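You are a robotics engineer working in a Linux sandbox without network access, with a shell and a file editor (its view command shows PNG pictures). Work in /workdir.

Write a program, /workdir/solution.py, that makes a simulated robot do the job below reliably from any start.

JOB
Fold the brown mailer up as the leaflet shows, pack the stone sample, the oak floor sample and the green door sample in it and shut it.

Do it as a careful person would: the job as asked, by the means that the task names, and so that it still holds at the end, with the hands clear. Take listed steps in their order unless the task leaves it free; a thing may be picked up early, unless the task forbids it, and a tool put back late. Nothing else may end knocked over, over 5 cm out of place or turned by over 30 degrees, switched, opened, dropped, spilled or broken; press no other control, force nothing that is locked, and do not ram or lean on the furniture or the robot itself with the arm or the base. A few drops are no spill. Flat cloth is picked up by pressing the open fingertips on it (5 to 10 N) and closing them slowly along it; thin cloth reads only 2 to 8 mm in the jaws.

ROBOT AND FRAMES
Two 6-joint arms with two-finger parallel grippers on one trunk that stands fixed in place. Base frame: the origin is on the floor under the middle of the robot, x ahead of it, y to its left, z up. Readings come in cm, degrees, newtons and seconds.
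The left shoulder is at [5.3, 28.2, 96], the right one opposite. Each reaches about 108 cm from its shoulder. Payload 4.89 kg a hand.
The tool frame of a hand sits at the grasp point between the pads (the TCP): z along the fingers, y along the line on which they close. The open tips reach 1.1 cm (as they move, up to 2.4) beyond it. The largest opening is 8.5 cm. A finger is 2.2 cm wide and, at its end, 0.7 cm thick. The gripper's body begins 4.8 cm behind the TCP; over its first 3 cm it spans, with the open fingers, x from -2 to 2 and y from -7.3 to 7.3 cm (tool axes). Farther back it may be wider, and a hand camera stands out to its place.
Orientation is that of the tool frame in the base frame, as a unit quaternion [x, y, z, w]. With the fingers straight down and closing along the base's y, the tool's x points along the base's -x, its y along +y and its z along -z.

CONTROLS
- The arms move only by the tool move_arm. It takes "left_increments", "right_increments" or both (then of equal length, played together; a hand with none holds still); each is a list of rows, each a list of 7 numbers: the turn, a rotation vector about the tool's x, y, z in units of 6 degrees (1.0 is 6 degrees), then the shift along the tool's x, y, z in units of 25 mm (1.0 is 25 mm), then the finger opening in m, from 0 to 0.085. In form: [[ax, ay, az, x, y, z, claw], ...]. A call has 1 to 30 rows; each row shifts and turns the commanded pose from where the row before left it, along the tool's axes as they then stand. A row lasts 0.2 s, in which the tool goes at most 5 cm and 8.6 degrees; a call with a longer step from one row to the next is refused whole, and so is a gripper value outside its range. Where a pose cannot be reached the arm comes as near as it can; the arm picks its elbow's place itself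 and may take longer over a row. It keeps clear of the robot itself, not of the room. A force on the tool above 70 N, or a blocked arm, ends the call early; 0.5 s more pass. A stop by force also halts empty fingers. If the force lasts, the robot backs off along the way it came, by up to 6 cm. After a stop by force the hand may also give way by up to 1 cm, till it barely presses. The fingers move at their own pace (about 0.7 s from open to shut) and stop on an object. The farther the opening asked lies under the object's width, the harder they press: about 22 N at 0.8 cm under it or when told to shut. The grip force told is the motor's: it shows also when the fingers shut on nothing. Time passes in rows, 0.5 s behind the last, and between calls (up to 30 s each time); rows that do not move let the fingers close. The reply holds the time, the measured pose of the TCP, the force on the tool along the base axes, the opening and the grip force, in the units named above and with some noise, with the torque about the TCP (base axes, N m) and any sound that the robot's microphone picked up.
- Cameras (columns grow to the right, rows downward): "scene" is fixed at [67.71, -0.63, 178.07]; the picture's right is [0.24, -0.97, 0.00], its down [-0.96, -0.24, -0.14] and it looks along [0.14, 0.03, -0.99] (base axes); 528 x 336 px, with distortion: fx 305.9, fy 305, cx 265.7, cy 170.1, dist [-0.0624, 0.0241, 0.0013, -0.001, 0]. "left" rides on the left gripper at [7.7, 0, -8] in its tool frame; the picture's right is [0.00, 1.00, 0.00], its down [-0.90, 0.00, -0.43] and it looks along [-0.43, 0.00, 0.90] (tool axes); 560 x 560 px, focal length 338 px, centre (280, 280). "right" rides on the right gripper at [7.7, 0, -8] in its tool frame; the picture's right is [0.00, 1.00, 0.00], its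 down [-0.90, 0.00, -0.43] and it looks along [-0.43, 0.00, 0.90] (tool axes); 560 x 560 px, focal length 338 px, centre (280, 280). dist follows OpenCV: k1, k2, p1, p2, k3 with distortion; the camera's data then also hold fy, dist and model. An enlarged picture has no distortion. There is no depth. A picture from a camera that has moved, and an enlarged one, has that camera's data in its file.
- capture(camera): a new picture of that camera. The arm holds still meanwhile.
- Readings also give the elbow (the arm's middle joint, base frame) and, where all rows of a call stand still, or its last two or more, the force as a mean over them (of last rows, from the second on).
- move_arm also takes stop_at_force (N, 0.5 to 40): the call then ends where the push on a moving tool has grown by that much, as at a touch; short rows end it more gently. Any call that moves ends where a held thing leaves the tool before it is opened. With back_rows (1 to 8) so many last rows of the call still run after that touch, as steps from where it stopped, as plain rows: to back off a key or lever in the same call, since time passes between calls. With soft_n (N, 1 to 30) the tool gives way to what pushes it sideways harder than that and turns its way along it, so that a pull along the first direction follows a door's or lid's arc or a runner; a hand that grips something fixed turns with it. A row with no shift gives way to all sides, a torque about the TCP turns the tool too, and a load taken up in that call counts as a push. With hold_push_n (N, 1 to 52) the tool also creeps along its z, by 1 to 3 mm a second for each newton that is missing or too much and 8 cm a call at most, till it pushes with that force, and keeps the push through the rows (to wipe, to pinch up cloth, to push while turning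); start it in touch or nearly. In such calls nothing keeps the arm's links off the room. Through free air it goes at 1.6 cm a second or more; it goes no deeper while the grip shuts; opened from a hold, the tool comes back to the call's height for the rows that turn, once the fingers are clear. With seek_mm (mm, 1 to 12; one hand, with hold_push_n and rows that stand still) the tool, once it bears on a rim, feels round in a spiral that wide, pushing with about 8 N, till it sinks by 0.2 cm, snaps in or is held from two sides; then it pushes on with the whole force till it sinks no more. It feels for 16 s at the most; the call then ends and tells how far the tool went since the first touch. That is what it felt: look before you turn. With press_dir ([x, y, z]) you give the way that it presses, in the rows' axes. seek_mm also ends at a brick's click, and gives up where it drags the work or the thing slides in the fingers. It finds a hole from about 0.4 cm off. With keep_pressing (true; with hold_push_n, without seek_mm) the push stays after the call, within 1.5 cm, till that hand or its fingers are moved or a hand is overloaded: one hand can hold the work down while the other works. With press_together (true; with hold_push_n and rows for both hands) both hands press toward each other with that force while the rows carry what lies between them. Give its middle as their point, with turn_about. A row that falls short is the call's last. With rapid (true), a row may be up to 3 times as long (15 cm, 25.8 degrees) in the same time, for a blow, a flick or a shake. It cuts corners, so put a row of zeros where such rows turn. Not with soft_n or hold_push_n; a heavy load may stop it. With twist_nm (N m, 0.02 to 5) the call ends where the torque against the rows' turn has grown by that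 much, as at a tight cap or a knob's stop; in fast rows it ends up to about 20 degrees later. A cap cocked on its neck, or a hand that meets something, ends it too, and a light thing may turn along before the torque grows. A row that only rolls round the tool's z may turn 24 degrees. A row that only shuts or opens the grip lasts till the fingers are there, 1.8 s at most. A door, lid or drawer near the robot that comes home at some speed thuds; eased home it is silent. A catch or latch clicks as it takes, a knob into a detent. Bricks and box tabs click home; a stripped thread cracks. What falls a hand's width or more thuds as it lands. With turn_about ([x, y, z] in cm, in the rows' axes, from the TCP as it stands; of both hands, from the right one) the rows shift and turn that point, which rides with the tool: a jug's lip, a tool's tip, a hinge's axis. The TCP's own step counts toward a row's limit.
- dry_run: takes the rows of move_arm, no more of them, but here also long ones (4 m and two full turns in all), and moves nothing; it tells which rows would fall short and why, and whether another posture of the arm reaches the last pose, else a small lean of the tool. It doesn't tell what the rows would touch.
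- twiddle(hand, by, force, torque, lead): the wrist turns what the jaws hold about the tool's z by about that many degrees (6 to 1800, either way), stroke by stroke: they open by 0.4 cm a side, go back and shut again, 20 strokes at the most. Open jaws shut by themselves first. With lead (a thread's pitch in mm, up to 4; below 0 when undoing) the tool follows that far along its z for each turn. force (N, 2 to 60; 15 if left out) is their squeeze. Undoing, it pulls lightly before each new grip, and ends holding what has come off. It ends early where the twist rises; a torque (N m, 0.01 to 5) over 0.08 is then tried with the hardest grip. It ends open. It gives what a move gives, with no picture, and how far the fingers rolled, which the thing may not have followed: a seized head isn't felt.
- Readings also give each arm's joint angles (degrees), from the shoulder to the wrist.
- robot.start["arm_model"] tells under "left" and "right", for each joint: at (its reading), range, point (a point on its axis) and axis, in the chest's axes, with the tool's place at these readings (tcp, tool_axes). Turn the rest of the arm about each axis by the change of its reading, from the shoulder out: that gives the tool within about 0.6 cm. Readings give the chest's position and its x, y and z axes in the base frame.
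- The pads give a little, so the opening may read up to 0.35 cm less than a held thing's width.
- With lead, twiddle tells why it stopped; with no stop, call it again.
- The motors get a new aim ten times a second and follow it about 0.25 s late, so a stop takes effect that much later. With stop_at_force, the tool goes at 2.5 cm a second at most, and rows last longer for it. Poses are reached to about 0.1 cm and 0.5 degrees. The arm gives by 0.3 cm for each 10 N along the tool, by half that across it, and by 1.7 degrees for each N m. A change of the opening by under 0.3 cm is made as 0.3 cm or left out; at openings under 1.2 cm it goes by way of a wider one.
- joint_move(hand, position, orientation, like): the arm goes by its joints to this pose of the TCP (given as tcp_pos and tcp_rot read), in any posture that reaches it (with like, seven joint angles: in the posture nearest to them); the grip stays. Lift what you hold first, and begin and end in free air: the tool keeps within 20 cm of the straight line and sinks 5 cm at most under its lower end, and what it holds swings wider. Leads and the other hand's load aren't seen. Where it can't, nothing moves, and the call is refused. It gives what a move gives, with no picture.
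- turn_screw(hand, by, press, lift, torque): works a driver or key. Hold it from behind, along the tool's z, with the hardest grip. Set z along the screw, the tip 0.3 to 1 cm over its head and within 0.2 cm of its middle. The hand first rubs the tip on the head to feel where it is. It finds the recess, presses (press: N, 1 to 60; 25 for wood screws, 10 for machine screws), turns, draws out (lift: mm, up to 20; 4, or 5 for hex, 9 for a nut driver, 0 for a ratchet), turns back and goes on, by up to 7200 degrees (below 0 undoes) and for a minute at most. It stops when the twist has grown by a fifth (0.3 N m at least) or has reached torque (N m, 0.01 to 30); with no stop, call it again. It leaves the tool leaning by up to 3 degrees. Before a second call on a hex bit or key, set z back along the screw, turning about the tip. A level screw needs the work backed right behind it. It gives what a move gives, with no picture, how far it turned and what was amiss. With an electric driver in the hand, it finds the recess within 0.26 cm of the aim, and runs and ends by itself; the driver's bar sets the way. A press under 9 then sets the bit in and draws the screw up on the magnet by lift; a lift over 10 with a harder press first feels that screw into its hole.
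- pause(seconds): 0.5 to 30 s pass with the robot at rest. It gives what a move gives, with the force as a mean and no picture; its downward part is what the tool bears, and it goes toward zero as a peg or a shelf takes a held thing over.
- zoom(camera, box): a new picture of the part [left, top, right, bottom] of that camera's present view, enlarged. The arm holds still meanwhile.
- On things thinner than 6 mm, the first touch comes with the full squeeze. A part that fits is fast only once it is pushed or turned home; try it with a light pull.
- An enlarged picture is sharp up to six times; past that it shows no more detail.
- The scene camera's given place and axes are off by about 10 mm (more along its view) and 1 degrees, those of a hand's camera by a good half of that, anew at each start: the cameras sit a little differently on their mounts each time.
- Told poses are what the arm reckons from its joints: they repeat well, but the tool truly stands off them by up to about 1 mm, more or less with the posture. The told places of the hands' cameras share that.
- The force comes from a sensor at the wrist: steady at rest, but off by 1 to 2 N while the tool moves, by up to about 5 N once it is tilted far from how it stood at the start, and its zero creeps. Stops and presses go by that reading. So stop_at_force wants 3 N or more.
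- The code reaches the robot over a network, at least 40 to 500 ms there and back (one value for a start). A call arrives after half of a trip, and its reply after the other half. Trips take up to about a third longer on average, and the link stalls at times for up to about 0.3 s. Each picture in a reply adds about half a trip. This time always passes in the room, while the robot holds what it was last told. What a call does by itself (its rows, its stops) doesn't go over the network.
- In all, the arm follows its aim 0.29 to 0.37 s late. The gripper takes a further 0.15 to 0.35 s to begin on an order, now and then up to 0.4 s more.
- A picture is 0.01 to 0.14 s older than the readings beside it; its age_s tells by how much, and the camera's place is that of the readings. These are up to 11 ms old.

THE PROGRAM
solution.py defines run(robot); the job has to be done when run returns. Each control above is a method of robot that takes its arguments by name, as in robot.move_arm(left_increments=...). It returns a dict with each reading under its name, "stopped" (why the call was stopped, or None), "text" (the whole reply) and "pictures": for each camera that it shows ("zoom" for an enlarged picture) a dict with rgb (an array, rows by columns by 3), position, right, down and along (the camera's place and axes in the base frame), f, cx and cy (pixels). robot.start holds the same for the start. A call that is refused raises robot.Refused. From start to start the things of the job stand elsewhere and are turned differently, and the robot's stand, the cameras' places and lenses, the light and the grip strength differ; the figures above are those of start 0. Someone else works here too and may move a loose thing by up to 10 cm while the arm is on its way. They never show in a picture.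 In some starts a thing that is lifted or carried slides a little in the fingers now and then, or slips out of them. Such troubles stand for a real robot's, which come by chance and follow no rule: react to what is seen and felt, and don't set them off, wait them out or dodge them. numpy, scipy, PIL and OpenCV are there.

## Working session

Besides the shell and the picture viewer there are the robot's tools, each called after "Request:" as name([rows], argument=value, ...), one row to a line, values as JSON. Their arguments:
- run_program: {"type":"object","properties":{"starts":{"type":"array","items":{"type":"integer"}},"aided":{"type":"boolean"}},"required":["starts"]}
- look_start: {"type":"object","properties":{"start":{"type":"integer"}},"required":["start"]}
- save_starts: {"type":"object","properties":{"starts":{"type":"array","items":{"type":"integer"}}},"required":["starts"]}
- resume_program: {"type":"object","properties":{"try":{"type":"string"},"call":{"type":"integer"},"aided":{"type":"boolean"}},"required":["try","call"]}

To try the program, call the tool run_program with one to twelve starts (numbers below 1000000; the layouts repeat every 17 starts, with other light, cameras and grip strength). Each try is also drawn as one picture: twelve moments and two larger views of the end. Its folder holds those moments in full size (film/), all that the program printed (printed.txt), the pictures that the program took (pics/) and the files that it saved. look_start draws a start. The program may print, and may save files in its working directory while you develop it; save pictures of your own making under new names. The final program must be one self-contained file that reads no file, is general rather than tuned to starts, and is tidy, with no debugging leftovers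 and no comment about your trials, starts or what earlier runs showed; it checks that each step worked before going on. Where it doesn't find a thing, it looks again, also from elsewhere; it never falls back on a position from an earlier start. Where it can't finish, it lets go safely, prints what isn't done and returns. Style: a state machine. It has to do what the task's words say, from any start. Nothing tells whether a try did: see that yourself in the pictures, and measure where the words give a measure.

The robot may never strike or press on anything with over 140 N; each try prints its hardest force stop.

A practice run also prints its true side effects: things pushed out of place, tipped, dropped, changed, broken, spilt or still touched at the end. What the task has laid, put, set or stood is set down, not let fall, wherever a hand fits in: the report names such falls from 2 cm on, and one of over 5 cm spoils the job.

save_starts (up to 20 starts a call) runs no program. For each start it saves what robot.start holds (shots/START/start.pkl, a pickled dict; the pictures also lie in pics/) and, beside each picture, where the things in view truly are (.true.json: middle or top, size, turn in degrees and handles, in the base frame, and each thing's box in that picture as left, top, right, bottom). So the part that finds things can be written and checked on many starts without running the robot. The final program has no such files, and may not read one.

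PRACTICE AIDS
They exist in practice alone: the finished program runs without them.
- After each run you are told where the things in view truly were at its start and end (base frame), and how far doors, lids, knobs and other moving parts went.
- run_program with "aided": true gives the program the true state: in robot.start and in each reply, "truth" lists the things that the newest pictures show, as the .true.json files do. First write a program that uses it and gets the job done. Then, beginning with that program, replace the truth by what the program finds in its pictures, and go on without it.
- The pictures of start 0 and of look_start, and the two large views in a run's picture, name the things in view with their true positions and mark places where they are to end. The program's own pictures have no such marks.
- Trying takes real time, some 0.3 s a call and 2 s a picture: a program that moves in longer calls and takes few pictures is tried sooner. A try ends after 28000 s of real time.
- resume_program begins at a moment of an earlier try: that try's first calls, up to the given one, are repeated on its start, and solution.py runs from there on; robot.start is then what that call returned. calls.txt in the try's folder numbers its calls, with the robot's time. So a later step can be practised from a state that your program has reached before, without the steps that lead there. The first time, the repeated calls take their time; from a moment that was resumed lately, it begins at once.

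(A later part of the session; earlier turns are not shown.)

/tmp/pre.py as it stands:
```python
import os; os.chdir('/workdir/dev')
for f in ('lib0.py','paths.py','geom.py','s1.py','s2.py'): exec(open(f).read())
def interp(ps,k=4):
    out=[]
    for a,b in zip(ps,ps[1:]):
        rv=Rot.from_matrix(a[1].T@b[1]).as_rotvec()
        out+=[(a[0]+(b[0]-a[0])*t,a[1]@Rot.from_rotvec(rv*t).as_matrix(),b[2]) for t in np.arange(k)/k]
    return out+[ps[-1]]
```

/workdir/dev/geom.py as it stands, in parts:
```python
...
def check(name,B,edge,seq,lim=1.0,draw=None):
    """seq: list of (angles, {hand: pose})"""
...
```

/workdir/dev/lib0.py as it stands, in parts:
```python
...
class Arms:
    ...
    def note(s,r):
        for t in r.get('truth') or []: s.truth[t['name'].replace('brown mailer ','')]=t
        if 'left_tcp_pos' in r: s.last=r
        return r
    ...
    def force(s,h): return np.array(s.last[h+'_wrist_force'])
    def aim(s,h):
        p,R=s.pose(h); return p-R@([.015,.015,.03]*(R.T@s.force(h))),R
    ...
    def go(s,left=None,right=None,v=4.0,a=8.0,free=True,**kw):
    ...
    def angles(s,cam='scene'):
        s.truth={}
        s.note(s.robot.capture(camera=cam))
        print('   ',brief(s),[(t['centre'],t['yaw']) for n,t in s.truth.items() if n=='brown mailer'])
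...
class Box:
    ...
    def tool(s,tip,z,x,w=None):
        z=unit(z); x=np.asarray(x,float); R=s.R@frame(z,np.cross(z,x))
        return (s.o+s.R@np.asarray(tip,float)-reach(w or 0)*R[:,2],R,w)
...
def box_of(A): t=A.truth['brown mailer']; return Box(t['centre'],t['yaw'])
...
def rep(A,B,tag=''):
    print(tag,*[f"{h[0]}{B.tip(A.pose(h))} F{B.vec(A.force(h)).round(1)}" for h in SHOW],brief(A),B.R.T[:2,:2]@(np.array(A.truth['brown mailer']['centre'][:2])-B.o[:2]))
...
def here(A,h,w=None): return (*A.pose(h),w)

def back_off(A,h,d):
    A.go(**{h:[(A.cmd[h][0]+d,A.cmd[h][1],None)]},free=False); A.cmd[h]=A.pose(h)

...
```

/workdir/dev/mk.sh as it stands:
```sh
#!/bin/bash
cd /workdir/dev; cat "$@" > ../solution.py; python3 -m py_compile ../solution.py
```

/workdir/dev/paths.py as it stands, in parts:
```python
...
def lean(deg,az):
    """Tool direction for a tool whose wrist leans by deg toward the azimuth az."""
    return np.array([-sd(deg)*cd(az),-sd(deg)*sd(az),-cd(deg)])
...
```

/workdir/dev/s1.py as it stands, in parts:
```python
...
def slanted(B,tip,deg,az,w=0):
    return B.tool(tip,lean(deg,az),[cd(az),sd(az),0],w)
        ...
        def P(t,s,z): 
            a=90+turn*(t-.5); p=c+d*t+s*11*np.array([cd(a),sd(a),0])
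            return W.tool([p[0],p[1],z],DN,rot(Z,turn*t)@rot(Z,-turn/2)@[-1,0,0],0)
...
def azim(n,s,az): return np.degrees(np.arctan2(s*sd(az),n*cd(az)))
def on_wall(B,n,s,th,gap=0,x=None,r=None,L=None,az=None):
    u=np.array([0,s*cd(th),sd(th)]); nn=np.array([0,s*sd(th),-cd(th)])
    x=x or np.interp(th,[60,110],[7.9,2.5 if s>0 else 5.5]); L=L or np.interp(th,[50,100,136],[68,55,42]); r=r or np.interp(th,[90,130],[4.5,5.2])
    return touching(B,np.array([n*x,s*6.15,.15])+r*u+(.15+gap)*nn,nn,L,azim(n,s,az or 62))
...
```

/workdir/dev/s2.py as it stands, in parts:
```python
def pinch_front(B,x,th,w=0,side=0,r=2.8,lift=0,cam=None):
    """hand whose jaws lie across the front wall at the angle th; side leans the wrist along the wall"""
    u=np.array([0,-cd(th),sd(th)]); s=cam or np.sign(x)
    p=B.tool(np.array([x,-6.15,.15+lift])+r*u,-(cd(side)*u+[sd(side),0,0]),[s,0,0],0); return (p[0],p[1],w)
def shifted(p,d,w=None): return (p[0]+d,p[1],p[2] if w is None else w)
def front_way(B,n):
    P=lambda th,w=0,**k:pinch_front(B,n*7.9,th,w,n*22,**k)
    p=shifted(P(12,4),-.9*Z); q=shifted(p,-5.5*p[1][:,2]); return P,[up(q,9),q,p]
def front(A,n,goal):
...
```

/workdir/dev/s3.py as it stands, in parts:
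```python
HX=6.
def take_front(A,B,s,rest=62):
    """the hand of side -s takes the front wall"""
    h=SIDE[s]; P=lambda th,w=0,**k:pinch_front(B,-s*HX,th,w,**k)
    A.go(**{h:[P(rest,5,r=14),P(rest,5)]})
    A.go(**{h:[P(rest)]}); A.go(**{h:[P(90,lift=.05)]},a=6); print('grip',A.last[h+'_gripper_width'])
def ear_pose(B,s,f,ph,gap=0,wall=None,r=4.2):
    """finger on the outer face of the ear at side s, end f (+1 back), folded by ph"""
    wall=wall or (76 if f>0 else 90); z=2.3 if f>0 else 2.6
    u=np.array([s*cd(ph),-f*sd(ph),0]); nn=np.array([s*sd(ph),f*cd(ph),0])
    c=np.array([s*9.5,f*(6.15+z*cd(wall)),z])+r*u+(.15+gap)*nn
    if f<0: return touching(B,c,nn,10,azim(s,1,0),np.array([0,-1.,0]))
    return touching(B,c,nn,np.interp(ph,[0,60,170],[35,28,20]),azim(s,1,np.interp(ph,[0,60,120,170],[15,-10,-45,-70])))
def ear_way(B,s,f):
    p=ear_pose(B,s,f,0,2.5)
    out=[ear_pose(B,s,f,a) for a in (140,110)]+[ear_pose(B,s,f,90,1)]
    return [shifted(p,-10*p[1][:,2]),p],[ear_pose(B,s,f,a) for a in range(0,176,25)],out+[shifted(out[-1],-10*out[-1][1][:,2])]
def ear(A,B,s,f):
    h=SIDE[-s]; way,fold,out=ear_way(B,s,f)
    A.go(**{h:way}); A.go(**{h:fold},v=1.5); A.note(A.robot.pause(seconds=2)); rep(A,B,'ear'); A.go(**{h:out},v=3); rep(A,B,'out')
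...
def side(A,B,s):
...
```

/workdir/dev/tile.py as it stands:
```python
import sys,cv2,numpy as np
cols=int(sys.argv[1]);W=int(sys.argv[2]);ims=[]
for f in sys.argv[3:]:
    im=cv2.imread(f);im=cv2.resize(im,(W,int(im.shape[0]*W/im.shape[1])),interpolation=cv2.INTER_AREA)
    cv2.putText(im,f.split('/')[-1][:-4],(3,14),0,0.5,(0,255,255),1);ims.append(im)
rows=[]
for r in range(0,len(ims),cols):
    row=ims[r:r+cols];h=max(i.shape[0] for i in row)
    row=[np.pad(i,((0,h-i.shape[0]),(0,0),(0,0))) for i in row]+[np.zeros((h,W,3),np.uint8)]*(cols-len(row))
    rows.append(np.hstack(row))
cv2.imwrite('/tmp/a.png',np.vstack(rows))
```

Request:
resume_program(try="026_start14", call=40, aided=true)

```text
start 14: the program ran to its end; ended at 140 s after 28 calls; force stops 0; side effects: mailer front is still touched; picture: runs/027_start14/film.png
truly, at the start (base frame, cm): brown mailer middle [88.9, 8.2, 74.1], turned 101.0 degrees; stone sample middle [67.0, 38.3, 74.9], turned 35.0 degrees; brown mailer inside top [88.5, 8.1, 74.3], turned 101.0 degrees; oak floor sample middle [72.9, -37.1, 74.8], turned 125.0 degrees; green door sample middle [77.8, 42.3, 74.8], turned 27.0 degrees; brown mailer left lid wing middle [72.9, -6.3, 74.1], turned to 0.0 degrees (shut 90.0, open 0.0); brown mailer tuck flap middle [62.2, 2.8, 74.1], turned to -0.0 degrees (shut 90.0, open 0.0); brown mailer lid middle [70.8, 4.5, 74.1], turned to -0.0 degrees (shut 90.0, open 0.0); brown mailer right lid wing middle [68.6, 15.3, 74.1], turned to 0.0 degrees (shut 90.0, open 0.0); brown mailer left back ear middle [82.3, -5.7, 74.1], turned to 0.0 degrees (shut 90.0, open 0.0); brown mailer right back ear middle [77.5, 18.3, 74.1], turned to 0.0 degrees (shut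 90.0, open 0.0); brown mailer right inner wall middle [85.0, 27.7, 74.1], turned to 0.0 degrees (shut 90.0, open 0.0); brown mailer right wall top middle [85.7, 24.3, 74.1], turned to 0.0 degrees (shut 90.0, open 0.0); brown mailer right outer wall middle [86.3, 20.9, 74.1], turned to 0.0 degrees (shut 90.0, open 0.0); brown mailer back wall middle [79.8, 6.3, 74.1], turned to -0.0 degrees (shut 90.0, open 0.0); brown mailer left inner wall middle [92.8, -11.4, 74.1], turned to 0.0 degrees (shut 90.0, open 0.0)
truly, at the end (base frame, cm): brown mailer middle [67.0, 4.0, 74.3], turned -90.0 degrees; stone sample middle [67.0, 38.3, 74.9], turned 35.0 degrees; brown mailer inside top [67.4, 4.0, 74.4], turned -90.0 degrees; oak floor sample middle [72.9, -37.1, 74.8], turned 125.0 degrees; green door sample middle [77.8, 42.3, 74.8], turned 27.0 degrees; brown mailer right inner wall middle [67.0, -7.9, 81.8], turned to 62.0 degrees (shut 90.0, open 0.0); brown mailer front wall middle [60.9, 3.9, 77.4], turned to 90.1 degrees (shut 90.0, open 0.0); brown mailer left front ear middle [60.9, 16.2, 77.5], turned to 0.1 degrees (shut 90.0, open 0.0); brown mailer right wall top middle [67.0, -10.0, 79.3], turned to 23.6 degrees (shut 90.0, open 0.0); brown mailer right back ear middle [71.5, -5.7, 77.9], turned to 87.8 degrees (shut 90.0, open 0.0); brown mailer right front ear middle [63.6, -5.2, 77.2], turned to 96.9 degrees (shut 90.0, open 0.0); brown mailer right outer wall middle [67.0, -7.9, 76.6], turned to 50.5 degrees (shut 90.0, open 0.0); brown mailer right lid wing middle [77.2, -7.2, 85.9], turned to 1.3 degrees (shut 90.0, open 0.0); brown mailer left outer wall middle [67.0, 17.0, 74.5], turned to 0.6 degrees (shut 90.0, open 0.0); brown mailer left wall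 top middle [67.0, 20.5, 74.6], turned to 1.2 degrees (shut 90.0, open 0.0); brown mailer lid middle [77.2, 3.8, 85.9], turned to -1.7 degrees (shut 90.0, open 0.0)
truly, parts that move: brown mailer left lid wing turns from 90 (shut) to 0 (open) degrees: 0 at the start, 0 to 0.1 on the way, 0.1 at the end; brown mailer tuck flap turns from 90 (shut) to 0 (open) degrees: -0 at the start, -1.3 to -0 on the way, -1.3 at the end; brown mailer lid turns from 90 (shut) to 0 (open) degrees: -0 at the start, -1.9 to -0 on the way, -1.7 at the end; brown mailer right lid wing turns from 90 (shut) to 0 (open) degrees: 0 at the start, 0 to 1.4 on the way, 1.3 at the end; brown mailer left back ear turns from 90 (shut) to 0 (open) degrees: 0 at the start, -8.4 to 0 on the way, -7.3 at the end; brown mailer right back ear turns from 90 (shut) to 0 (open) degrees: 0 at the start, -8.4 to 171 on the way, 87.8 at the end; brown mailer right inner wall turns from 90 (shut) to 0 (open) degrees: 0 at the start, 0 to 107 on the way, 62 at the end; brown mailer right wall top turns from 90 (shut) to 0 (open) degrees: 0 at the start, 0 to 45.5 on the way, 23.6 at the end
    Lbaea=-8 [([67.0, 4.0, 74.1], -90.0)]
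    bawa=73 frwa=58 Rbaea=-8 [([67.0, 4.0, 74.1], -90.0)]
grip 0.29
ear r[4.95 4.97 1.88] F[-0.  -1.3  1.1] bawa=69 frwa=89 Lbaea=-8 Rbaea=171 [-0.1  0.1]
out r[15.76  0.73 10.78] F[-1.3 -0.4  0.9] bawa=69 frwa=89 Lbaea=-8 Rbaea=96 [-0.1  0. ]
ear r[ 5.79 -4.51  2.56] F[-0.6  2.1  0.2] bawa=70 frwa=89 Lbaea=-8 Rbaea=96 Rfrea=172 [-0.  -0.1]
out r[13.13 -1.93 12.32] F[-0.9  0.1  0.2] bawa=70 frwa=89 Lbaea=-8 Rbaea=96 Rfrea=97 [-0.1  0. ]
tilt r[26.52 -0.02  3.12] F[-2.5 -0.6  1.2] bawa=70 frwa=90 Lbaea=-7 Lwato=6 Rbaea=96 Rfrea=97 [-0.4  0.1]
under r[20.63  0.06  3.56] F[-1.2 -0.9  0.5] bawa=70 frwa=90 Lbaea=-7 Lwato=6 Rbaea=96 Rfrea=97 Rinwa=3 Rouwa=6 Rwato=3 [-0.5  0.2]
up r[13.22 -0.01 10.87] F[1.  0.6 0.6] bawa=70 frwa=90 Lbaea=-7 Rbaea=96 Rfrea=97 Rinwa=6 Rouwa=88 Rwato=7 [-0.1  0.1]
45 r[9.93 0.06 9.94] F[1.4 1.  1.6] bawa=70 frwa=90 Lbaea=-7 Rbaea=96 Rfrea=97 Rinwa=13 Rouwa=91 Rwato=29 [-0.1  0.1]
90 r[ 8.36 -0.02  6.84] F[ 0.3 -0.4  3.5] bawa=70 frwa=90 Lbaea=-7 Rbaea=98 Rfrea=97 Rinwa=44 Rouwa=91 Rwato=46 [-0.1  0.1]
down r[7.6  0.04 3.93] F[-10.8  -3.9  23.6] bawa=70 frwa=90 Lbaea=-7 Rbaea=89 Rfrea=97 Rinwa=102 Rouwa=89 Rwato=18 [0.  0.2]
3.5 r[7.68 0.03 3.89] F[-13.9  -6.6  31.1] bawa=70 frwa=90 Lbaea=-7 Rbaea=89 Rfrea=97 Rinwa=105 Rouwa=90 Rwato=16 [0.1 0.2]
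5.59 28.2 []
2 r[8.06 0.02 3.94] F[-24.   -3.2  28.4] bawa=70 frwa=89 Lbaea=-7 Rbaea=89 Rfrea=97 Rinwa=106 Rouwa=90 Rwato=16 [0.4 0.2]
5.52 24.7 []
0 r[ 8.24 -0.02  4.  ] F[-25.6  -3.1  27. ] bawa=71 frwa=89 Lbaea=-7 Rbaea=89 Rfrea=97 Rinwa=106 Rouwa=90 Rwato=17 [0.5 0.2]
5.35 26.6 []
open r[8.32 0.   3.95] F[-22.7  -6.5  31.8] bawa=72 frwa=89 Lbaea=-7 Rbaea=89 Rfrea=97 Rinwa=107 Rouwa=90 Rwato=18 [0.6 0.2]
STOP stopped in row 3 (right hand): the held thing left the tool; the comma
    frwa=90 Rbaea=88 Rfrea=97 Rinwa=62 Rouwa=50 Rwato=24 [([67.0, 4.0, 74.3], -90.0)]
```

```bash
cd /workdir
cd dev; cat > e4.py <<'E'
def run(robot):
    global SHOW; SHOW=['right']
    A=Arms(robot); A.angles('scene'); B=box_of(A); n=s=1; hp='right'; hh='left'
    A.cmd[hh]=A.aim(hh); p=here(A,hh)
    A.go(left=[shifted(p,B.R@[0,-4,1.5]),shifted(p,B.R@[0,-17,5])],free=False); rep(A,B,'holder off')
    W=lambda t,g=0:on_wall(B,n,s,t,g,x=1.5,r=5.5,L=np.interp(t,[130,160],[50,34]),az=80)
    for t in (135,145,155,163,170,176):
        A.go(right=[W(t)],v=.8,a=5,free=False); rep(A,B,t)
    for k in range(3):
        A.note(robot.pause(seconds=2)); rep(A,B,'hold')
    A.go(right=[W(t) for t in (160,140,120)]+[on_wall(B,n,s,t) for t in (100,85,70)],v=1,free=False); rep(A,B,'off')
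    A.go(right=[slanted(B,[n*5,s*21,10],25,azim(n,s,75))]); rep(A,B,'off'); B=box_of(A)
    h='left'; P,way=front_way(B,n)
    A.go(**{h:way}); rep(A,B,'at')
    A.go(**{h:[P(12,lift=.1)]}); A.note(A.robot.pause(seconds=.6))
    A.go(**{h:[P(t,lift=.2) for t in (25,40,55,70,90)]},a=6); rep(A,B,'front'); A.angles()
E
./mk.sh lib0.py paths.py s1.py s2.py s3.py e4.py
```

```text
(no output)
```

Request:
resume_program(try="025_start14", call=22, aided=true)

```text
start 14: the program ran to its end; ended at 77 s after 18 calls; force stops 3, the hardest at 267 N; side effects: none; picture: runs/028_start14/film.png
truly, at the start (base frame, cm): brown mailer middle [88.9, 8.2, 74.1], turned 101.0 degrees; stone sample middle [67.0, 38.3, 74.9], turned 35.0 degrees; brown mailer inside top [88.5, 8.1, 74.3], turned 101.0 degrees; oak floor sample middle [72.9, -37.1, 74.8], turned 125.0 degrees; green door sample middle [77.8, 42.3, 74.8], turned 27.0 degrees; brown mailer left lid wing middle [72.9, -6.3, 74.1], turned to 0.0 degrees (shut 90.0, open 0.0); brown mailer tuck flap middle [62.2, 2.8, 74.1], turned to -0.0 degrees (shut 90.0, open 0.0); brown mailer lid middle [70.8, 4.5, 74.1], turned to -0.0 degrees (shut 90.0, open 0.0); brown mailer right lid wing middle [68.6, 15.3, 74.1], turned to 0.0 degrees (shut 90.0, open 0.0); brown mailer left back ear middle [82.3, -5.7, 74.1], turned to 0.0 degrees (shut 90.0, open 0.0); brown mailer right back ear middle [77.5, 18.3, 74.1], turned to 0.0 degrees (shut 90.0, open 0.0); brown mailer right inner wall middle [85.0, 27.7, 74.1], turned to 0.0 degrees (shut 90.0, open 0.0); brown mailer right wall top middle [85.7, 24.3, 74.1], turned to 0.0 degrees (shut 90.0, open 0.0); brown mailer right outer wall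 middle [86.3, 20.9, 74.1], turned to 0.0 degrees (shut 90.0, open 0.0); brown mailer back wall middle [79.8, 6.3, 74.1], turned to -0.0 degrees (shut 90.0, open 0.0); brown mailer left inner wall middle [92.8, -11.4, 74.1], turned to 0.0 degrees (shut 90.0, open 0.0)
truly, at the end (base frame, cm): brown mailer middle [64.3, 8.8, 74.1], turned 167.0 degrees; stone sample middle [67.0, 38.3, 74.9], turned 35.0 degrees; brown mailer inside top [64.2, 8.4, 74.3], turned 167.0 degrees; oak floor sample middle [72.9, -37.1, 74.8], turned 125.0 degrees; green door sample middle [77.8, 42.3, 74.8], turned 27.0 degrees; brown mailer right front ear middle [54.5, 20.5, 74.2], turned to 0.0 degrees (shut 90.0, open 0.0); brown mailer front wall middle [66.4, 17.8, 74.2], turned to 1.1 degrees (shut 90.0, open 0.0); brown mailer right outer wall middle [51.7, 11.8, 74.1], turned to -0.6 degrees (shut 90.0, open 0.0); brown mailer right wall top middle [48.3, 12.6, 74.1], turned to 0.0 degrees (shut 90.0, open 0.0); brown mailer right inner wall middle [44.9, 13.4, 74.0], turned to 0.0 degrees (shut 90.0, open 0.0); brown mailer tuck flap middle [61.2, -4.6, 93.8], turned to -0.0 degrees (shut 90.0, open 0.0); brown mailer lid middle [61.9, -1.5, 85.6], turned to 0.2 degrees (shut 90.0, open 0.0); brown mailer right back ear middle [50.7, 4.6, 77.0], turned to 0.1 degrees (shut 90.0, open 0.0); brown mailer left front ear middle [78.3, 14.9, 74.2], turned to 0.1 degrees (shut 90.0, open 0.0); brown mailer back wall middle [62.6, 1.7, 77.1], turned to 68.6 degrees (shut 90.0, open 0.0); brown mailer right lid wing middle [51.1, 1.0, 85.7], turned to 1.3 degrees (shut 90.0, open 0.0)
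truly, parts that move: brown mailer left lid wing turns from 90 (shut) to 0 (open) degrees: 0 at the start, 0 to 0.1 on the way, 0.1 at the end; brown mailer tuck flap turns from 90 (shut) to 0 (open) degrees: -0 at the start, -0 to -0 on the way, -0 at the end; brown mailer lid turns from 90 (shut) to 0 (open) degrees: -0 at the start, -0.1 to 5.2 on the way, 0.2 at the end; brown mailer right lid wing turns from 90 (shut) to 0 (open) degrees: 0 at the start, 0 to 8.7 on the way, 1.3 at the end; brown mailer left back ear turns from 90 (shut) to 0 (open) degrees: 0 at the start, 0 to 0.1 on the way, -0 at the end; brown mailer right back ear turns from 90 (shut) to 0 (open) degrees: 0 at the start, 0 to 0.1 on the way, 0.1 at the end; brown mailer right inner wall turns from 90 (shut) to 0 (open) degrees: 0 at the start, 0 to 0 on the way, 0 at the end; brown mailer right wall top turns from 90 (shut) to 0 (open) degrees: 0 at the start, 0 to 0 on the way, 0 at the end
    bawa=133 [([62.3, 0.2, 74.1], 177.0)]
holder off r[2.04 3.07 3.77] F[ 2.  -1.8  1.3] bawa=73 [-0.73 -5.25]
135 r[0.76 2.2  4.37] F[ 1.8 -2.5  0.9] bawa=72 [-1.27 -6.38]
145 r[0.84 1.1  4.1 ] F[ 1.1 -2.5  1. ] bawa=71 [-1.42 -7.38]
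155 r[0.93 0.38 3.3 ] F[ 0.9 -1.9  0.6] bawa=73 [-1.48 -8.09]
163 r[1.06 0.04 2.51] F[ 1.  -2.2  1.1] bawa=73 [-1.55 -8.59]
170 r[ 1.12 -0.19  1.87] F[ 0.7 -2.1  0.8] bawa=73 [-1.55 -8.59]
176 r[ 1.24 -0.28  1.28] F[ 0.6 -1.8  1.1] bawa=72 [-1.55 -8.69]
hold r[ 1.23 -0.28  1.3 ] F[ 0.5 -1.9  1.1] bawa=72 [-1.55 -8.69]
hold r[ 1.23 -0.28  1.3 ] F[ 0.7 -2.   1.2] bawa=72 [-1.55 -8.69]
hold r[ 1.23 -0.28  1.3 ] F[ 0.6 -1.9  1.3] bawa=72 [-1.55 -8.69]
off r[6.45 8.53 3.33] F[ 1.9 -2.7  1.5] bawa=69 [-1.55 -8.69]
off r[ 5.09 20.98 10.04] F[ 1.3 -1.7  1.1] bawa=69 [-1.55 -8.69]
STOP stopped in row 17 (left hand): the force on the tool passed its limit 
at r[ 1.33 30.31  9.99] F[ 0.5 -1.8  0.6] bawa=69 [0. 0.]
STOP stopped in row 2 (left hand): the force on the tool passed its limit a
STOP stopped in row 3 (left hand): the force on the tool passed its limit a
front r[ 1.34 30.34  9.97] F[ 1.  -1.8  1. ] bawa=69 [0. 0.]
    bawa=69 [([64.3, 8.8, 74.1], 167.0)]
```

```bash
cd /workdir
cd dev; cat > e4.py <<'E'
def run(robot):
    global SHOW; SHOW=['right']
    A=Arms(robot); A.angles('scene'); B=box_of(A); n=s=1; hp='right'; hh='left'
    A.cmd[hh]=A.aim(hh)
    W=lambda t,g=0:on_wall(B,n,s,t,g,x=1.5,r=5.4,L=np.interp(t,[130,160],[50,36]),az=80)
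    for t in (135,145,155,163,170,176):
        A.go(right=[W(t)],v=.8,a=5,free=False); rep(A,B,t)
        if np.linalg.norm(A.force(hp))>48: break
    for k in range(2):
        A.note(robot.pause(seconds=2)); rep(A,B,'hold')
    A.go(right=[W(t) for t in (160,140,120)]+[on_wall(B,n,s,t) for t in (100,85,70)],v=1,free=False); rep(A,B,'off')
    A.go(right=[slanted(B,[n*5,s*21,10],25,azim(n,s,75))]); back_off(A,hh,9*Z); rep(A,B,'off'); B=box_of(A)
    if abs(B.o[0]-62.3)>.6: return
    front(A,1,[67,4]); A.angles('right')
E
./mk.sh lib0.py paths.py s1.py s2.py s3.py e4.py
```

```text
(no output)
```

Request:
resume_program(try="025_start14", call=22, aided=true)

```text
start 14: the program ran to its end; ended at 94 s after 24 calls; force stops 0; side effects: none; picture: runs/029_start14/film.png
truly, at the start (base frame, cm): brown mailer middle [88.9, 8.2, 74.1], turned 101.0 degrees; stone sample middle [67.0, 38.3, 74.9], turned 35.0 degrees; brown mailer inside top [88.5, 8.1, 74.3], turned 101.0 degrees; oak floor sample middle [72.9, -37.1, 74.8], turned 125.0 degrees; green door sample middle [77.8, 42.3, 74.8], turned 27.0 degrees; brown mailer left lid wing middle [72.9, -6.3, 74.1], turned to 0.0 degrees (shut 90.0, open 0.0); brown mailer tuck flap middle [62.2, 2.8, 74.1], turned to -0.0 degrees (shut 90.0, open 0.0); brown mailer lid middle [70.8, 4.5, 74.1], turned to -0.0 degrees (shut 90.0, open 0.0); brown mailer right lid wing middle [68.6, 15.3, 74.1], turned to 0.0 degrees (shut 90.0, open 0.0); brown mailer left back ear middle [82.3, -5.7, 74.1], turned to 0.0 degrees (shut 90.0, open 0.0); brown mailer right back ear middle [77.5, 18.3, 74.1], turned to 0.0 degrees (shut 90.0, open 0.0); brown mailer right inner wall middle [85.0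, 27.7, 74.1], turned to 0.0 degrees (shut 90.0, open 0.0); brown mailer right wall top middle [85.7, 24.3, 74.1], turned to 0.0 degrees (shut 90.0, open 0.0); brown mailer right outer wall middle [86.3, 20.9, 74.1], turned to 0.0 degrees (shut 90.0, open 0.0); brown mailer back wall middle [79.8, 6.3, 74.1], turned to -0.0 degrees (shut 90.0, open 0.0); brown mailer left inner wall middle [92.8, -11.4, 74.1], turned to 0.0 degrees (shut 90.0, open 0.0)
truly, at the end (base frame, cm): brown mailer middle [67.0, 4.0, 74.1], turned -90.0 degrees; stone sample middle [67.0, 38.3, 74.9], turned 35.0 degrees; brown mailer inside top [67.4, 4.0, 74.3], turned -90.0 degrees; oak floor sample middle [72.9, -37.1, 74.8], turned 125.0 degrees; green door sample middle [77.8, 42.3, 74.8], turned 27.0 degrees; brown mailer left lid wing middle [76.1, 15.0, 86.1], turned to 0.1 degrees (shut 90.0, open 0.0); brown mailer left front ear middle [59.3, 16.2, 76.7], turned to 0.1 degrees (shut 90.0, open 0.0); brown mailer left inner wall middle [67.0, 23.9, 74.2], turned to -0.0 degrees (shut 90.0, open 0.0); brown mailer left wall top middle [67.0, 20.4, 74.2], turned to -0.0 degrees (shut 90.0, open 0.0); brown mailer left outer wall middle [67.0, 17.0, 74.2], turned to 0.2 degrees (shut 90.0, open 0.0); brown mailer left back ear middle [75.3, 15.4, 77.0], turned to -43.8 degrees (shut 90.0, open 0.0); brown mailer right inner wall middle [67.1, -16.0, 74.2], turned to 0.0 degrees (shut 90.0, open 0.0); brown mailer tuck flap middle [79.5, 4.0, 94.0], turned to -1.3 degrees (shut 90.0, open 0.0); brown mailer lid middle [76.1, 4.0, 86.0], turned to -17.5 degrees (shut 90.0, open 0.0); brown mailer right front ear middle [59.3, -8.3, 76.7], turned to 0.1 degrees (shut 90.0, open 0.0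); brown mailer front wall middle [59.2, 4.0, 76.8], turned to 58.0 degrees (shut 90.0, open 0.0)
truly, parts that move: brown mailer left lid wing turns from 90 (shut) to 0 (open) degrees: 0 at the start, 0 to 0.1 on the way, 0.1 at the end; brown mailer tuck flap turns from 90 (shut) to 0 (open) degrees: -0 at the start, -2.4 to -0 on the way, -1.3 at the end; brown mailer lid turns from 90 (shut) to 0 (open) degrees: -0 at the start, -39 to 1 on the way, -17.5 at the end; brown mailer right lid wing turns from 90 (shut) to 0 (open) degrees: 0 at the start, 0 to 1.4 on the way, 1.4 at the end; brown mailer left back ear turns from 90 (shut) to 0 (open) degrees: 0 at the start, -78.9 to 0 on the way, -43.8 at the end; brown mailer right back ear turns from 90 (shut) to 0 (open) degrees: 0 at the start, -78.9 to 0.1 on the way, -43.8 at the end; brown mailer right inner wall turns from 90 (shut) to 0 (open) degrees: 0 at the start, 0 to 0 on the way, 0 at the end; brown mailer right wall top turns from 90 (shut) to 0 (open) degrees: 0 at the start, 0 to 0 on the way, 0 at the end
    bawa=133 [([62.3, 0.2, 74.1], 177.0)]
135 r[0.82 2.32 4.45] F[3.  0.2 2.9] bawa=134 [0. 0.]
145 r[0.76 1.62 4.3 ] F[ 0.  10.9  5.1] bawa=140 Lbaea=-10 li=-8 Rbaea=-10 [0. 0.]
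155 r[0.74 1.17 3.85] F[ 1.3 17.2 12.8] bawa=146 Lbaea=-25 li=-17 Rbaea=-25 [-0.09 -0.11]
163 r[0.75 0.88 3.33] F[ 0.3 18.3 16.8] bawa=152 Lbaea=-44 li=-25 Rbaea=-44 [-0.09 -0.11]
170 r[0.77 0.59 2.67] F[-3.7 14.3 16.4] bawa=160 Lbaea=-72 li=-36 Rbaea=-72 [-0.09 -0.11]
176 r[0.77 0.52 2.52] F[-2.6 16.  25.5] bawa=161 Lbaea=-78 li=-39 Rbaea=-78 [-0.09 -0.11]
hold r[0.78 0.49 2.52] F[-2.4 15.  25.2] bawa=161 Lbaea=-79 li=-39 Rbaea=-79 [-0.09 -0.11]
hold r[0.8  0.47 2.53] F[-2.4 14.8 25.4] bawa=162 Lbaea=-79 li=-39 Rbaea=-79 [-0.09 -0.2 ]
off r[6.41 8.51 3.34] F[ 2.2 -3.1  1.9] bawa=94 Lbaea=-79 li=-18 Rbaea=-44 [-0.09 -0.2 ]
off r[ 4.95 20.92  9.88] F[ 0.6 -1.6  0.6] bawa=93 Lbaea=-44 li=-18 Rbaea=-44 [-0.09 -0.2 ]
at r[ 2.66 34.61 25.04] F[-0.1 -0.1  0.6] bawa=93 Lbaea=-44 li=-18 Rbaea=-44 [0. 0.]
grip r[ 2.65 34.62 25.03] F[-0.2 -0.5  0.4] bawa=91 frwa=10 Lbaea=-44 li=-18 Rbaea=-44 [0. 0.]
0.29 35.4
55 r[ 2.66 34.62 25.03] F[-0.1 -0.3  0.6] bawa=88 frwa=52 Lbaea=-44 li=-18 Rbaea=-44 [0. 0.]
0.29 34.7
90 r[ 2.66 34.61 25.03] F[-0.1 -0.3  0.5] bawa=86 frwa=89 Lbaea=-44 li=-18 Rbaea=-44 [ 0.01 -0.1 ]
0.31 35.1
F r[38.03 -9.06 25.03] F[0.2 0.4 0.7] bawa=85 frwa=90 Lbaea=-44 li=-18 Rbaea=-44 [0.  0.1]
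110 r[38.02 -9.06 25.03] F[-0.2  0.5  0.4] bawa=85 frwa=109 Lbaea=-44 li=-17 Rbaea=-44 [-0.  -0.1]
off r[38.02 -9.03 24.99] F[-0.3  0.5  0.3] bawa=85 frwa=58 Lbaea=-44 li=-18 Rbaea=-44 [0. 0.]
    frwa=58 Lbaea=-44 li=-18 [([67.0, 4.0, 74.1], -90.0)]
    frwa=58 Lbaea=-44 li=-18 [([67.0, 4.0, 74.1], -90.0)]
```

```bash
cd /workdir
cd dev; python3 - <<'E'
s=open('s3.py').read()
s=s.replace("wall=wall or (76 if f>0 else 90)","wall=wall or (85 if f>0 else 90)")
s=s.replace("np.interp(ph,[0,60,120,170],[15,-10,-45,-70])","np.interp(ph,[-60,0,60,120,170],[35,15,-10,-45,-70])")
s=s.replace("    p=ear_pose(B,s,f,0,2.5)\n","    a0=-50 if f>0 else 0; p=ear_pose(B,s,f,a0,2.2)\n").replace("range(0,176,25)","range(a0,176,25)")
open('s3.py','w').write(s)
E
cat > e4.py <<'E'
def run(robot):
    global SHOW; SHOW=['right']
    A=Arms(robot); A.angles('scene'); B=box_of(A)
    A.go(right=[B.tool([12,-8,22],lean(15,-60),[0,-1,0],0)]); A.angles('right')
    take_front(A,B,1)
    ear(A,B,1,1); ear(A,B,1,-1); side(A,B,1)
E
./mk.sh lib0.py paths.py s1.py s2.py s3.py e4.py
cat > /tmp/c2.py <<'E'
exec(open('/tmp/pre.py').read()); exec(open('s3.py').read())
s=1;e=57
for c in ([67,4],[73.5,0]):
  B=Box(c,-90); hold=pinch_front(B,-HX,90)
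  way,fold,out=ear_way(B,s,1)
  for lid in (-18,0):
    a={'back':85,'front':90,'lid':lid}
    check('in',B,e,[({**a,'bear1':-44},{'right':p}) for p in interp([B.tool([12,-8,22],lean(15,-60),[0,-1,0],0)]+way)],lim=2)
    check('ear',B,e,[({**a,'bear1':t},{'right':ear_pose(B,s,1,t)}) for t in range(-50,176,15)],lim=1.5)
E
python3 /tmp/c2.py | cut -c1-330; cut -c1-50 ../runs/029_start14/calls.txt | tail -1
```

```text
in {'r.pad-wing1': (-0.04, 3), 'r.link-wing1': (1.13, 8), 'r.body-wing1': (0.46, 8), 'r.link-bear1': (1.09, 8)}
     right elbow>=43 J4 84..137 J5 58..87 J6 -123..20
ear {'r.pad-bear1': (-0.15, 1), 'r.link-bear1': (-0.08, 3), 'r.link-wing1': (1.32, 0), 'r.body-wing1': (-0.08, 0), 'r.pad-outer1': (0.78, 4), 'r.pad-top1': (0.99, 4), 'r.pad-base': (1.11, 11), 'r.pad-back': (0.35, 15), 'r.link-back': (1.09, 15), 'r.link-lid': (1.14, 15)}
     right elbow>=58 J4 99..163 J5 56..91 J6 -120..2
in {'r.pad-wing1': (0.55, 3), 'r.link-wing1': (1.02, 3), 'r.link-bear1': (1.09, 8)}
     right elbow>=43 J4 84..137 J5 58..87 J6 -123..20
ear {'r.pad-bear1': (-0.15, 1), 'r.link-bear1': (-0.08, 3), 'r.body-wing1': (1.08, 5), 'r.pad-outer1': (0.78, 4), 'r.pad-top1': (0.99, 4), 'r.pad-base': (1.11, 11), 'r.pad-back': (0.35, 15), 'r.link-back': (1.09, 15), 'r.link-lid': (1.14, 15), 'r.link-wing1': (1.39, 15), 'r.body-lid': (0.73, 15)}
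     right elbow>=58 J4 99..163 J5 56..91 J6 -120..2
in {'r.pad-wing1': (-0.04, 3), 'r.link-wing1': (1.13, 8), 'right UNREACH': (-1.15, 4), 'r.body-wing1': (0.46, 8), 'r.link-bear1': (1.09, 8)}
     right elbow>=2 J4 61..133 J5 58..86 J6 -126..15
ear {'r.pad-bear1': (-0.15, 1), 'r.link-bear1': (-0.08, 3), 'r.link-wing1': (1.32, 0), 'r.body-wing1': (-0.08, 0), 'r.pad-outer1': (0.78, 4), 'r.pad-top1': (0.99, 4), 'r.pad-base': (1.11, 11), 'r.pad-back': (0.35, 15), 'r.link-back': (1.09, 15), 'r.link-lid': (1.14, 15)}
     right elbow>=40 J4 88..158 J5 57..89 J6 -124..-2
in {'r.pad-wing1': (0.55, 3), 'r.link-wing1': (1.02, 3), 'right UNREACH': (-1.15, 4), 'r.link-bear1': (1.09, 8)}
     right elbow>=2 J4 61..133 J5 58..86 J6 -126..15
ear {'r.pad-bear1': (-0.15, 1), 'r.link-bear1': (-0.08, 3), 'r.body-wing1': (1.08, 5), 'r.pad-outer1': (0.78, 4), 'r.pad-top1': (0.99, 4), 'r.pad-base': (1.11, 11), 'r.pad-back': (0.35, 15), 'r.link-back': (1.09, 15), 'r.link-lid': (1.14, 15), 'r.link-wing1': (1.39, 15), 'r.body-lid': (0.73, 15)}
     right elbow>=40 J4 88..158 J5 57..89 J6 -124..-2
46 93.7 s capture
```

```bash
cd /workdir/dev; python3 - <<'E'
s=open('s3.py').read()
s=s.replace("np.interp(ph,[0,60,170],[35,28,20])","np.interp(ph,[-40,0,60,170],[44,38,30,24])").replace("[35,15,-10,-45,-70]","[12,5,-15,-45,-70]")
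s=s.replace("[shifted(p,-10*p[1][:,2]),p]","[shifted(p,-8*p[1][:,2]),p]")
open('s3.py','w').write(s)
E
sed -i 's/B.tool(\[12,-8,22\],lean(15,-60),\[0,-1,0\],0)/slanted(B,[19,-4,18],25,-20)/' e4.py /tmp/c2.py
./mk.sh lib0.py paths.py s1.py s2.py s3.py e4.py;python3 /tmp/c2.py | cut -c1-250 | grep -v '^ear'
```

```text
in {'r.pad-wing1': (0.92, 3), 'r.pad-bear1': (1.3, 8), 'r.link-wing1': (1.01, 8), 'r.link-bear1': (0.14, 8), 'r.body-wing1': (0.49, 8)}
     right elbow>=68 J4 109..136 J5 46..67 J6 -105..-65
     right elbow>=74 J4 119..168 J5 47..91 J6 -101..2
in {'r.pad-wing1': (1.13, 3), 'r.pad-bear1': (1.3, 8), 'r.link-bear1': (0.14, 8), 'r.link-wing1': (1.51, 8), 'r.body-wing1': (1.98, 8)}
     right elbow>=68 J4 109..136 J5 46..67 J6 -105..-65
     right elbow>=74 J4 119..168 J5 47..91 J6 -101..2
in {'r.pad-wing1': (0.92, 3), 'r.pad-bear1': (1.3, 8), 'r.link-wing1': (1.01, 8), 'r.link-bear1': (0.14, 8), 'r.body-wing1': (0.49, 8)}
     right elbow>=51 J4 97..131 J5 47..66 J6 -109..-69
     right elbow>=59 J4 108..163 J5 47..89 J6 -106..-2
in {'r.pad-wing1': (1.13, 3), 'r.pad-bear1': (1.3, 8), 'r.link-bear1': (0.14, 8), 'r.link-wing1': (1.51, 8), 'r.body-wing1': (1.98, 8)}
     right elbow>=51 J4 97..131 J5 47..66 J6 -109..-69
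     right elbow>=59 J4 108..163 J5 47..89 J6 -106..-2
```

Request:
resume_program(try="029_start14", call=46, aided=true)

```text
start 14: the program ran to its end; ended at 147 s after 28 calls; force stops 0; side effects: mailer front is still touched; picture: runs/030_start14/film.png
truly, at the start (base frame, cm): brown mailer middle [88.9, 8.2, 74.1], turned 101.0 degrees; stone sample middle [67.0, 38.3, 74.9], turned 35.0 degrees; brown mailer inside top [88.5, 8.1, 74.3], turned 101.0 degrees; oak floor sample middle [72.9, -37.1, 74.8], turned 125.0 degrees; green door sample middle [77.8, 42.3, 74.8], turned 27.0 degrees; brown mailer left lid wing middle [72.9, -6.3, 74.1], turned to 0.0 degrees (shut 90.0, open 0.0); brown mailer tuck flap middle [62.2, 2.8, 74.1], turned to -0.0 degrees (shut 90.0, open 0.0); brown mailer lid middle [70.8, 4.5, 74.1], turned to -0.0 degrees (shut 90.0, open 0.0); brown mailer right lid wing middle [68.6, 15.3, 74.1], turned to 0.0 degrees (shut 90.0, open 0.0); brown mailer left back ear middle [82.3, -5.7, 74.1], turned to 0.0 degrees (shut 90.0, open 0.0); brown mailer right back ear middle [77.5, 18.3, 74.1], turned to 0.0 degrees (shut 90.0, open 0.0); brown mailer right inner wall middle [85.0, 27.7, 74.1], turned to 0.0 degrees (shut 90.0, open 0.0); brown mailer right wall top middle [85.7, 24.3, 74.1], turned to 0.0 degrees (shut 90.0, open 0.0); brown mailer right outer wall middle [86.3, 20.9, 74.1], turned to 0.0 degrees (shut 90.0, open 0.0); brown mailer back wall middle [79.8, 6.3, 74.1], turned to -0.0 degrees (shut 90.0, open 0.0); brown mailer left inner wall middle [92.8, -11.4, 74.1], turned to 0.0 degrees (shut 90.0, open 0.0)
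truly, at the end (base frame, cm): brown mailer middle [67.0, 4.0, 74.3], turned -90.0 degrees; stone sample middle [67.0, 38.3, 74.9], turned 35.0 degrees; brown mailer inside top [67.4, 4.0, 74.4], turned -90.0 degrees; oak floor sample middle [72.9, -37.1, 74.8], turned 125.0 degrees; green door sample middle [77.8, 42.3, 74.8], turned 27.0 degrees; brown mailer front wall middle [60.9, 3.9, 77.4], turned to 89.7 degrees (shut 90.0, open 0.0); brown mailer right wall top middle [67.1, -5.6, 80.5], turned to 77.9 degrees (shut 90.0, open 0.0); brown mailer right lid wing middle [75.8, -7.1, 86.1], turned to 1.4 degrees (shut 90.0, open 0.0); brown mailer left outer wall middle [67.0, 17.0, 74.5], turned to 0.7 degrees (shut 90.0, open 0.0); brown mailer right inner wall middle [67.1, -5.2, 77.5], turned to 101.3 degrees (shut 90.0, open 0.0); brown mailer right outer wall middle [67.1, -5.9, 77.3], turned to 89.7 degrees (shut 90.0, open 0.0); brown mailer right back ear middle [70.7, -5.5, 77.4], turned to 89.7 degrees (shut 90.0, open 0.0); brown mailer right front ear middle [63.7, -5.5, 77.2], turned to 89.6 degrees (shut 90.0, open 0.0); brown mailer lid middle [75.8, 3.9, 86.1], turned to -17.6 degrees (shut 90.0, open 0.0); brown mailer left wall top middle [67.0, 20.5, 74.6], turned to 1.2 degrees (shut 90.0, open 0.0); brown mailer back wall middle [73.4, 4.0, 77.4], turned to 86.1 degrees (shut 90.0, open 0.0)
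truly, parts that move: brown mailer left lid wing turns from 90 (shut) to 0 (open) degrees: 0 at the start, 0 to 0.1 on the way, 0.1 at the end; brown mailer tuck flap turns from 90 (shut) to 0 (open) degrees: -0 at the start, -2.4 to -0 on the way, -1.3 at the end; brown mailer lid turns from 90 (shut) to 0 (open) degrees: -0 at the start, -39 to 1 on the way, -17.6 at the end; brown mailer right lid wing turns from 90 (shut) to 0 (open) degrees: 0 at the start, 0 to 1.4 on the way, 1.4 at the end; brown mailer left back ear turns from 90 (shut) to 0 (open) degrees: 0 at the start, -78.9 to 0 on the way, -42.8 at the end; brown mailer right back ear turns from 90 (shut) to 0 (open) degrees: 0 at the start, -78.9 to 171.5 on the way, 89.7 at the end; brown mailer right inner wall turns from 90 (shut) to 0 (open) degrees: 0 at the start, 0 to 109.3 on the way, 101.3 at the end; brown mailer right wall top turns from 90 (shut) to 0 (open) degrees: 0 at the start, 0 to 97.8 on the way, 77.9 at the end
    frwa=58 Lbaea=-44 li=-18 [([67.0, 4.0, 74.1], -90.0)]
    bawa=85 frwa=58 li=-18 Rbaea=-44 [([67.0, 4.0, 74.1], -90.0)]
grip 0.29
ear r[4.98 4.57 1.91] F[ 0.2 -1.6  1. ] bawa=83 frwa=89 Lbaea=-44 li=-18 Rbaea=172 [ 0.1 -0. ]
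out r[16.02 -0.07 10.58] F[-1.7 -0.5  0.9] bawa=83 frwa=89 Lbaea=-44 li=-18 Rbaea=97 [ 0.2 -0. ]
ear r[ 5.82 -4.48  2.47] F[0.  2.  0.3] bawa=83 frwa=89 Lbaea=-43 li=-18 Rbaea=97 Rfrea=172 [ 0.2 -0.1]
out r[13.14 -2.01 12.31] F[-0.9  0.3  0.1] bawa=83 frwa=89 Lbaea=-43 li=-18 Rbaea=97 Rfrea=97 [ 0.2 -0. ]
tilt r[26.5   0.15  3.  ] F[-2.4 -0.9  0.9] bawa=85 frwa=90 Lbaea=-43 Lwato=6 li=-18 Rbaea=97 Rfrea=97 [-0.4  0.1]
under r[20.73 -0.01  3.67] F[-1.9 -0.7  0.7] bawa=85 frwa=90 Lbaea=-43 Lwato=6 li=-18 Rbaea=97 Rfrea=97 Rouwa=6 Rwato=3 [-0.4  0.1]
up r[13.19 -0.03 10.84] F[0.4 0.2 0.3] bawa=85 frwa=90 Lbaea=-43 li=-18 Rbaea=96 Rfrea=97 Rinwa=6 Rouwa=88 Rwato=7 [-0.1  0.1]
45 r[9.99 0.04 9.87] F[1.9 0.1 1.2] bawa=85 frwa=90 Lbaea=-43 li=-18 Rbaea=96 Rfrea=97 Rinwa=14 Rouwa=91 Rwato=29 [-0.1  0.1]
90 r[ 8.38 -0.01  6.87] F[-0.2 -0.1  2.6] bawa=85 frwa=90 Lbaea=-43 li=-18 Rbaea=96 Rfrea=97 Rinwa=12 Rouwa=90 Rwato=73 [-0.1  0.1]
down r[ 8.25 -0.08  2.85] F[-0.7  0.5  2.6] bawa=86 frwa=90 Lbaea=-43 li=-18 Rbaea=94 Rfrea=97 Rinwa=40 Rouwa=90 Rwato=95 [-0.1  0.1]
3.5 r[8.48 0.02 2.49] F[-1.5 -0.8  1.3] bawa=86 frwa=90 Lbaea=-43 li=-18 Rbaea=90 Rfrea=91 Rinwa=50 Rouwa=89 Rwato=98 [0.  0.1]
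3.53 1.2 []
2 r[ 9.05 -0.02  2.6 ] F[-4.1 -1.2  0.2] bawa=86 frwa=90 Lbaea=-43 li=-18 Rbaea=90 Rfrea=90 Rinwa=65 Rouwa=89 Rwato=96 [ 0.1 -0. ]
2.23 6.9 []
0 r[9.53 0.01 2.84] F[ 0.5 -0.7  4.1] bawa=86 frwa=90 Lbaea=-43 li=-18 Rbaea=90 Rfrea=90 Rinwa=109 Rouwa=90 Rwato=71 [0.  0.1]
0.91 25.2 []
open r[9.54 0.01 2.42] F[-0.1  0.7  0.7] bawa=86 frwa=90 Lbaea=-43 li=-18 Rbaea=90 Rfrea=90 Rinwa=102 Rouwa=90 Rwato=77 [0.  0.1]
    frwa=90 li=-18 Rbaea=90 Rfrea=90 Rinwa=101 Rouwa=90 Rwato=78 [([67.0, 4.0, 74.3], -90.0)]
```

```bash
cd /workdir; tail -9 runs/030_start14/calls.txt | cut -c1-200; ls runs/030_start14/pics; python3 dev/tile.py 3 520 $(ls runs/030_start14/pics/*right.png | tail -2) runs/030_start14/film/11*
```

```text
66 138.5 s move_arm
67 140.0 s move_arm
68 141.2 s move_arm
69 142.5 s move_arm
70 143.9 s move_arm
71 144.0 s capture
72 145.5 s move_arm
73 146.8 s move_arm
74 146.9 s capture
065_right.json
065_right.png
066_scene.json
066_scene.png
068_right.json
068_right.png
097_right.json
097_right.png
100_right.json
100_right.png
```

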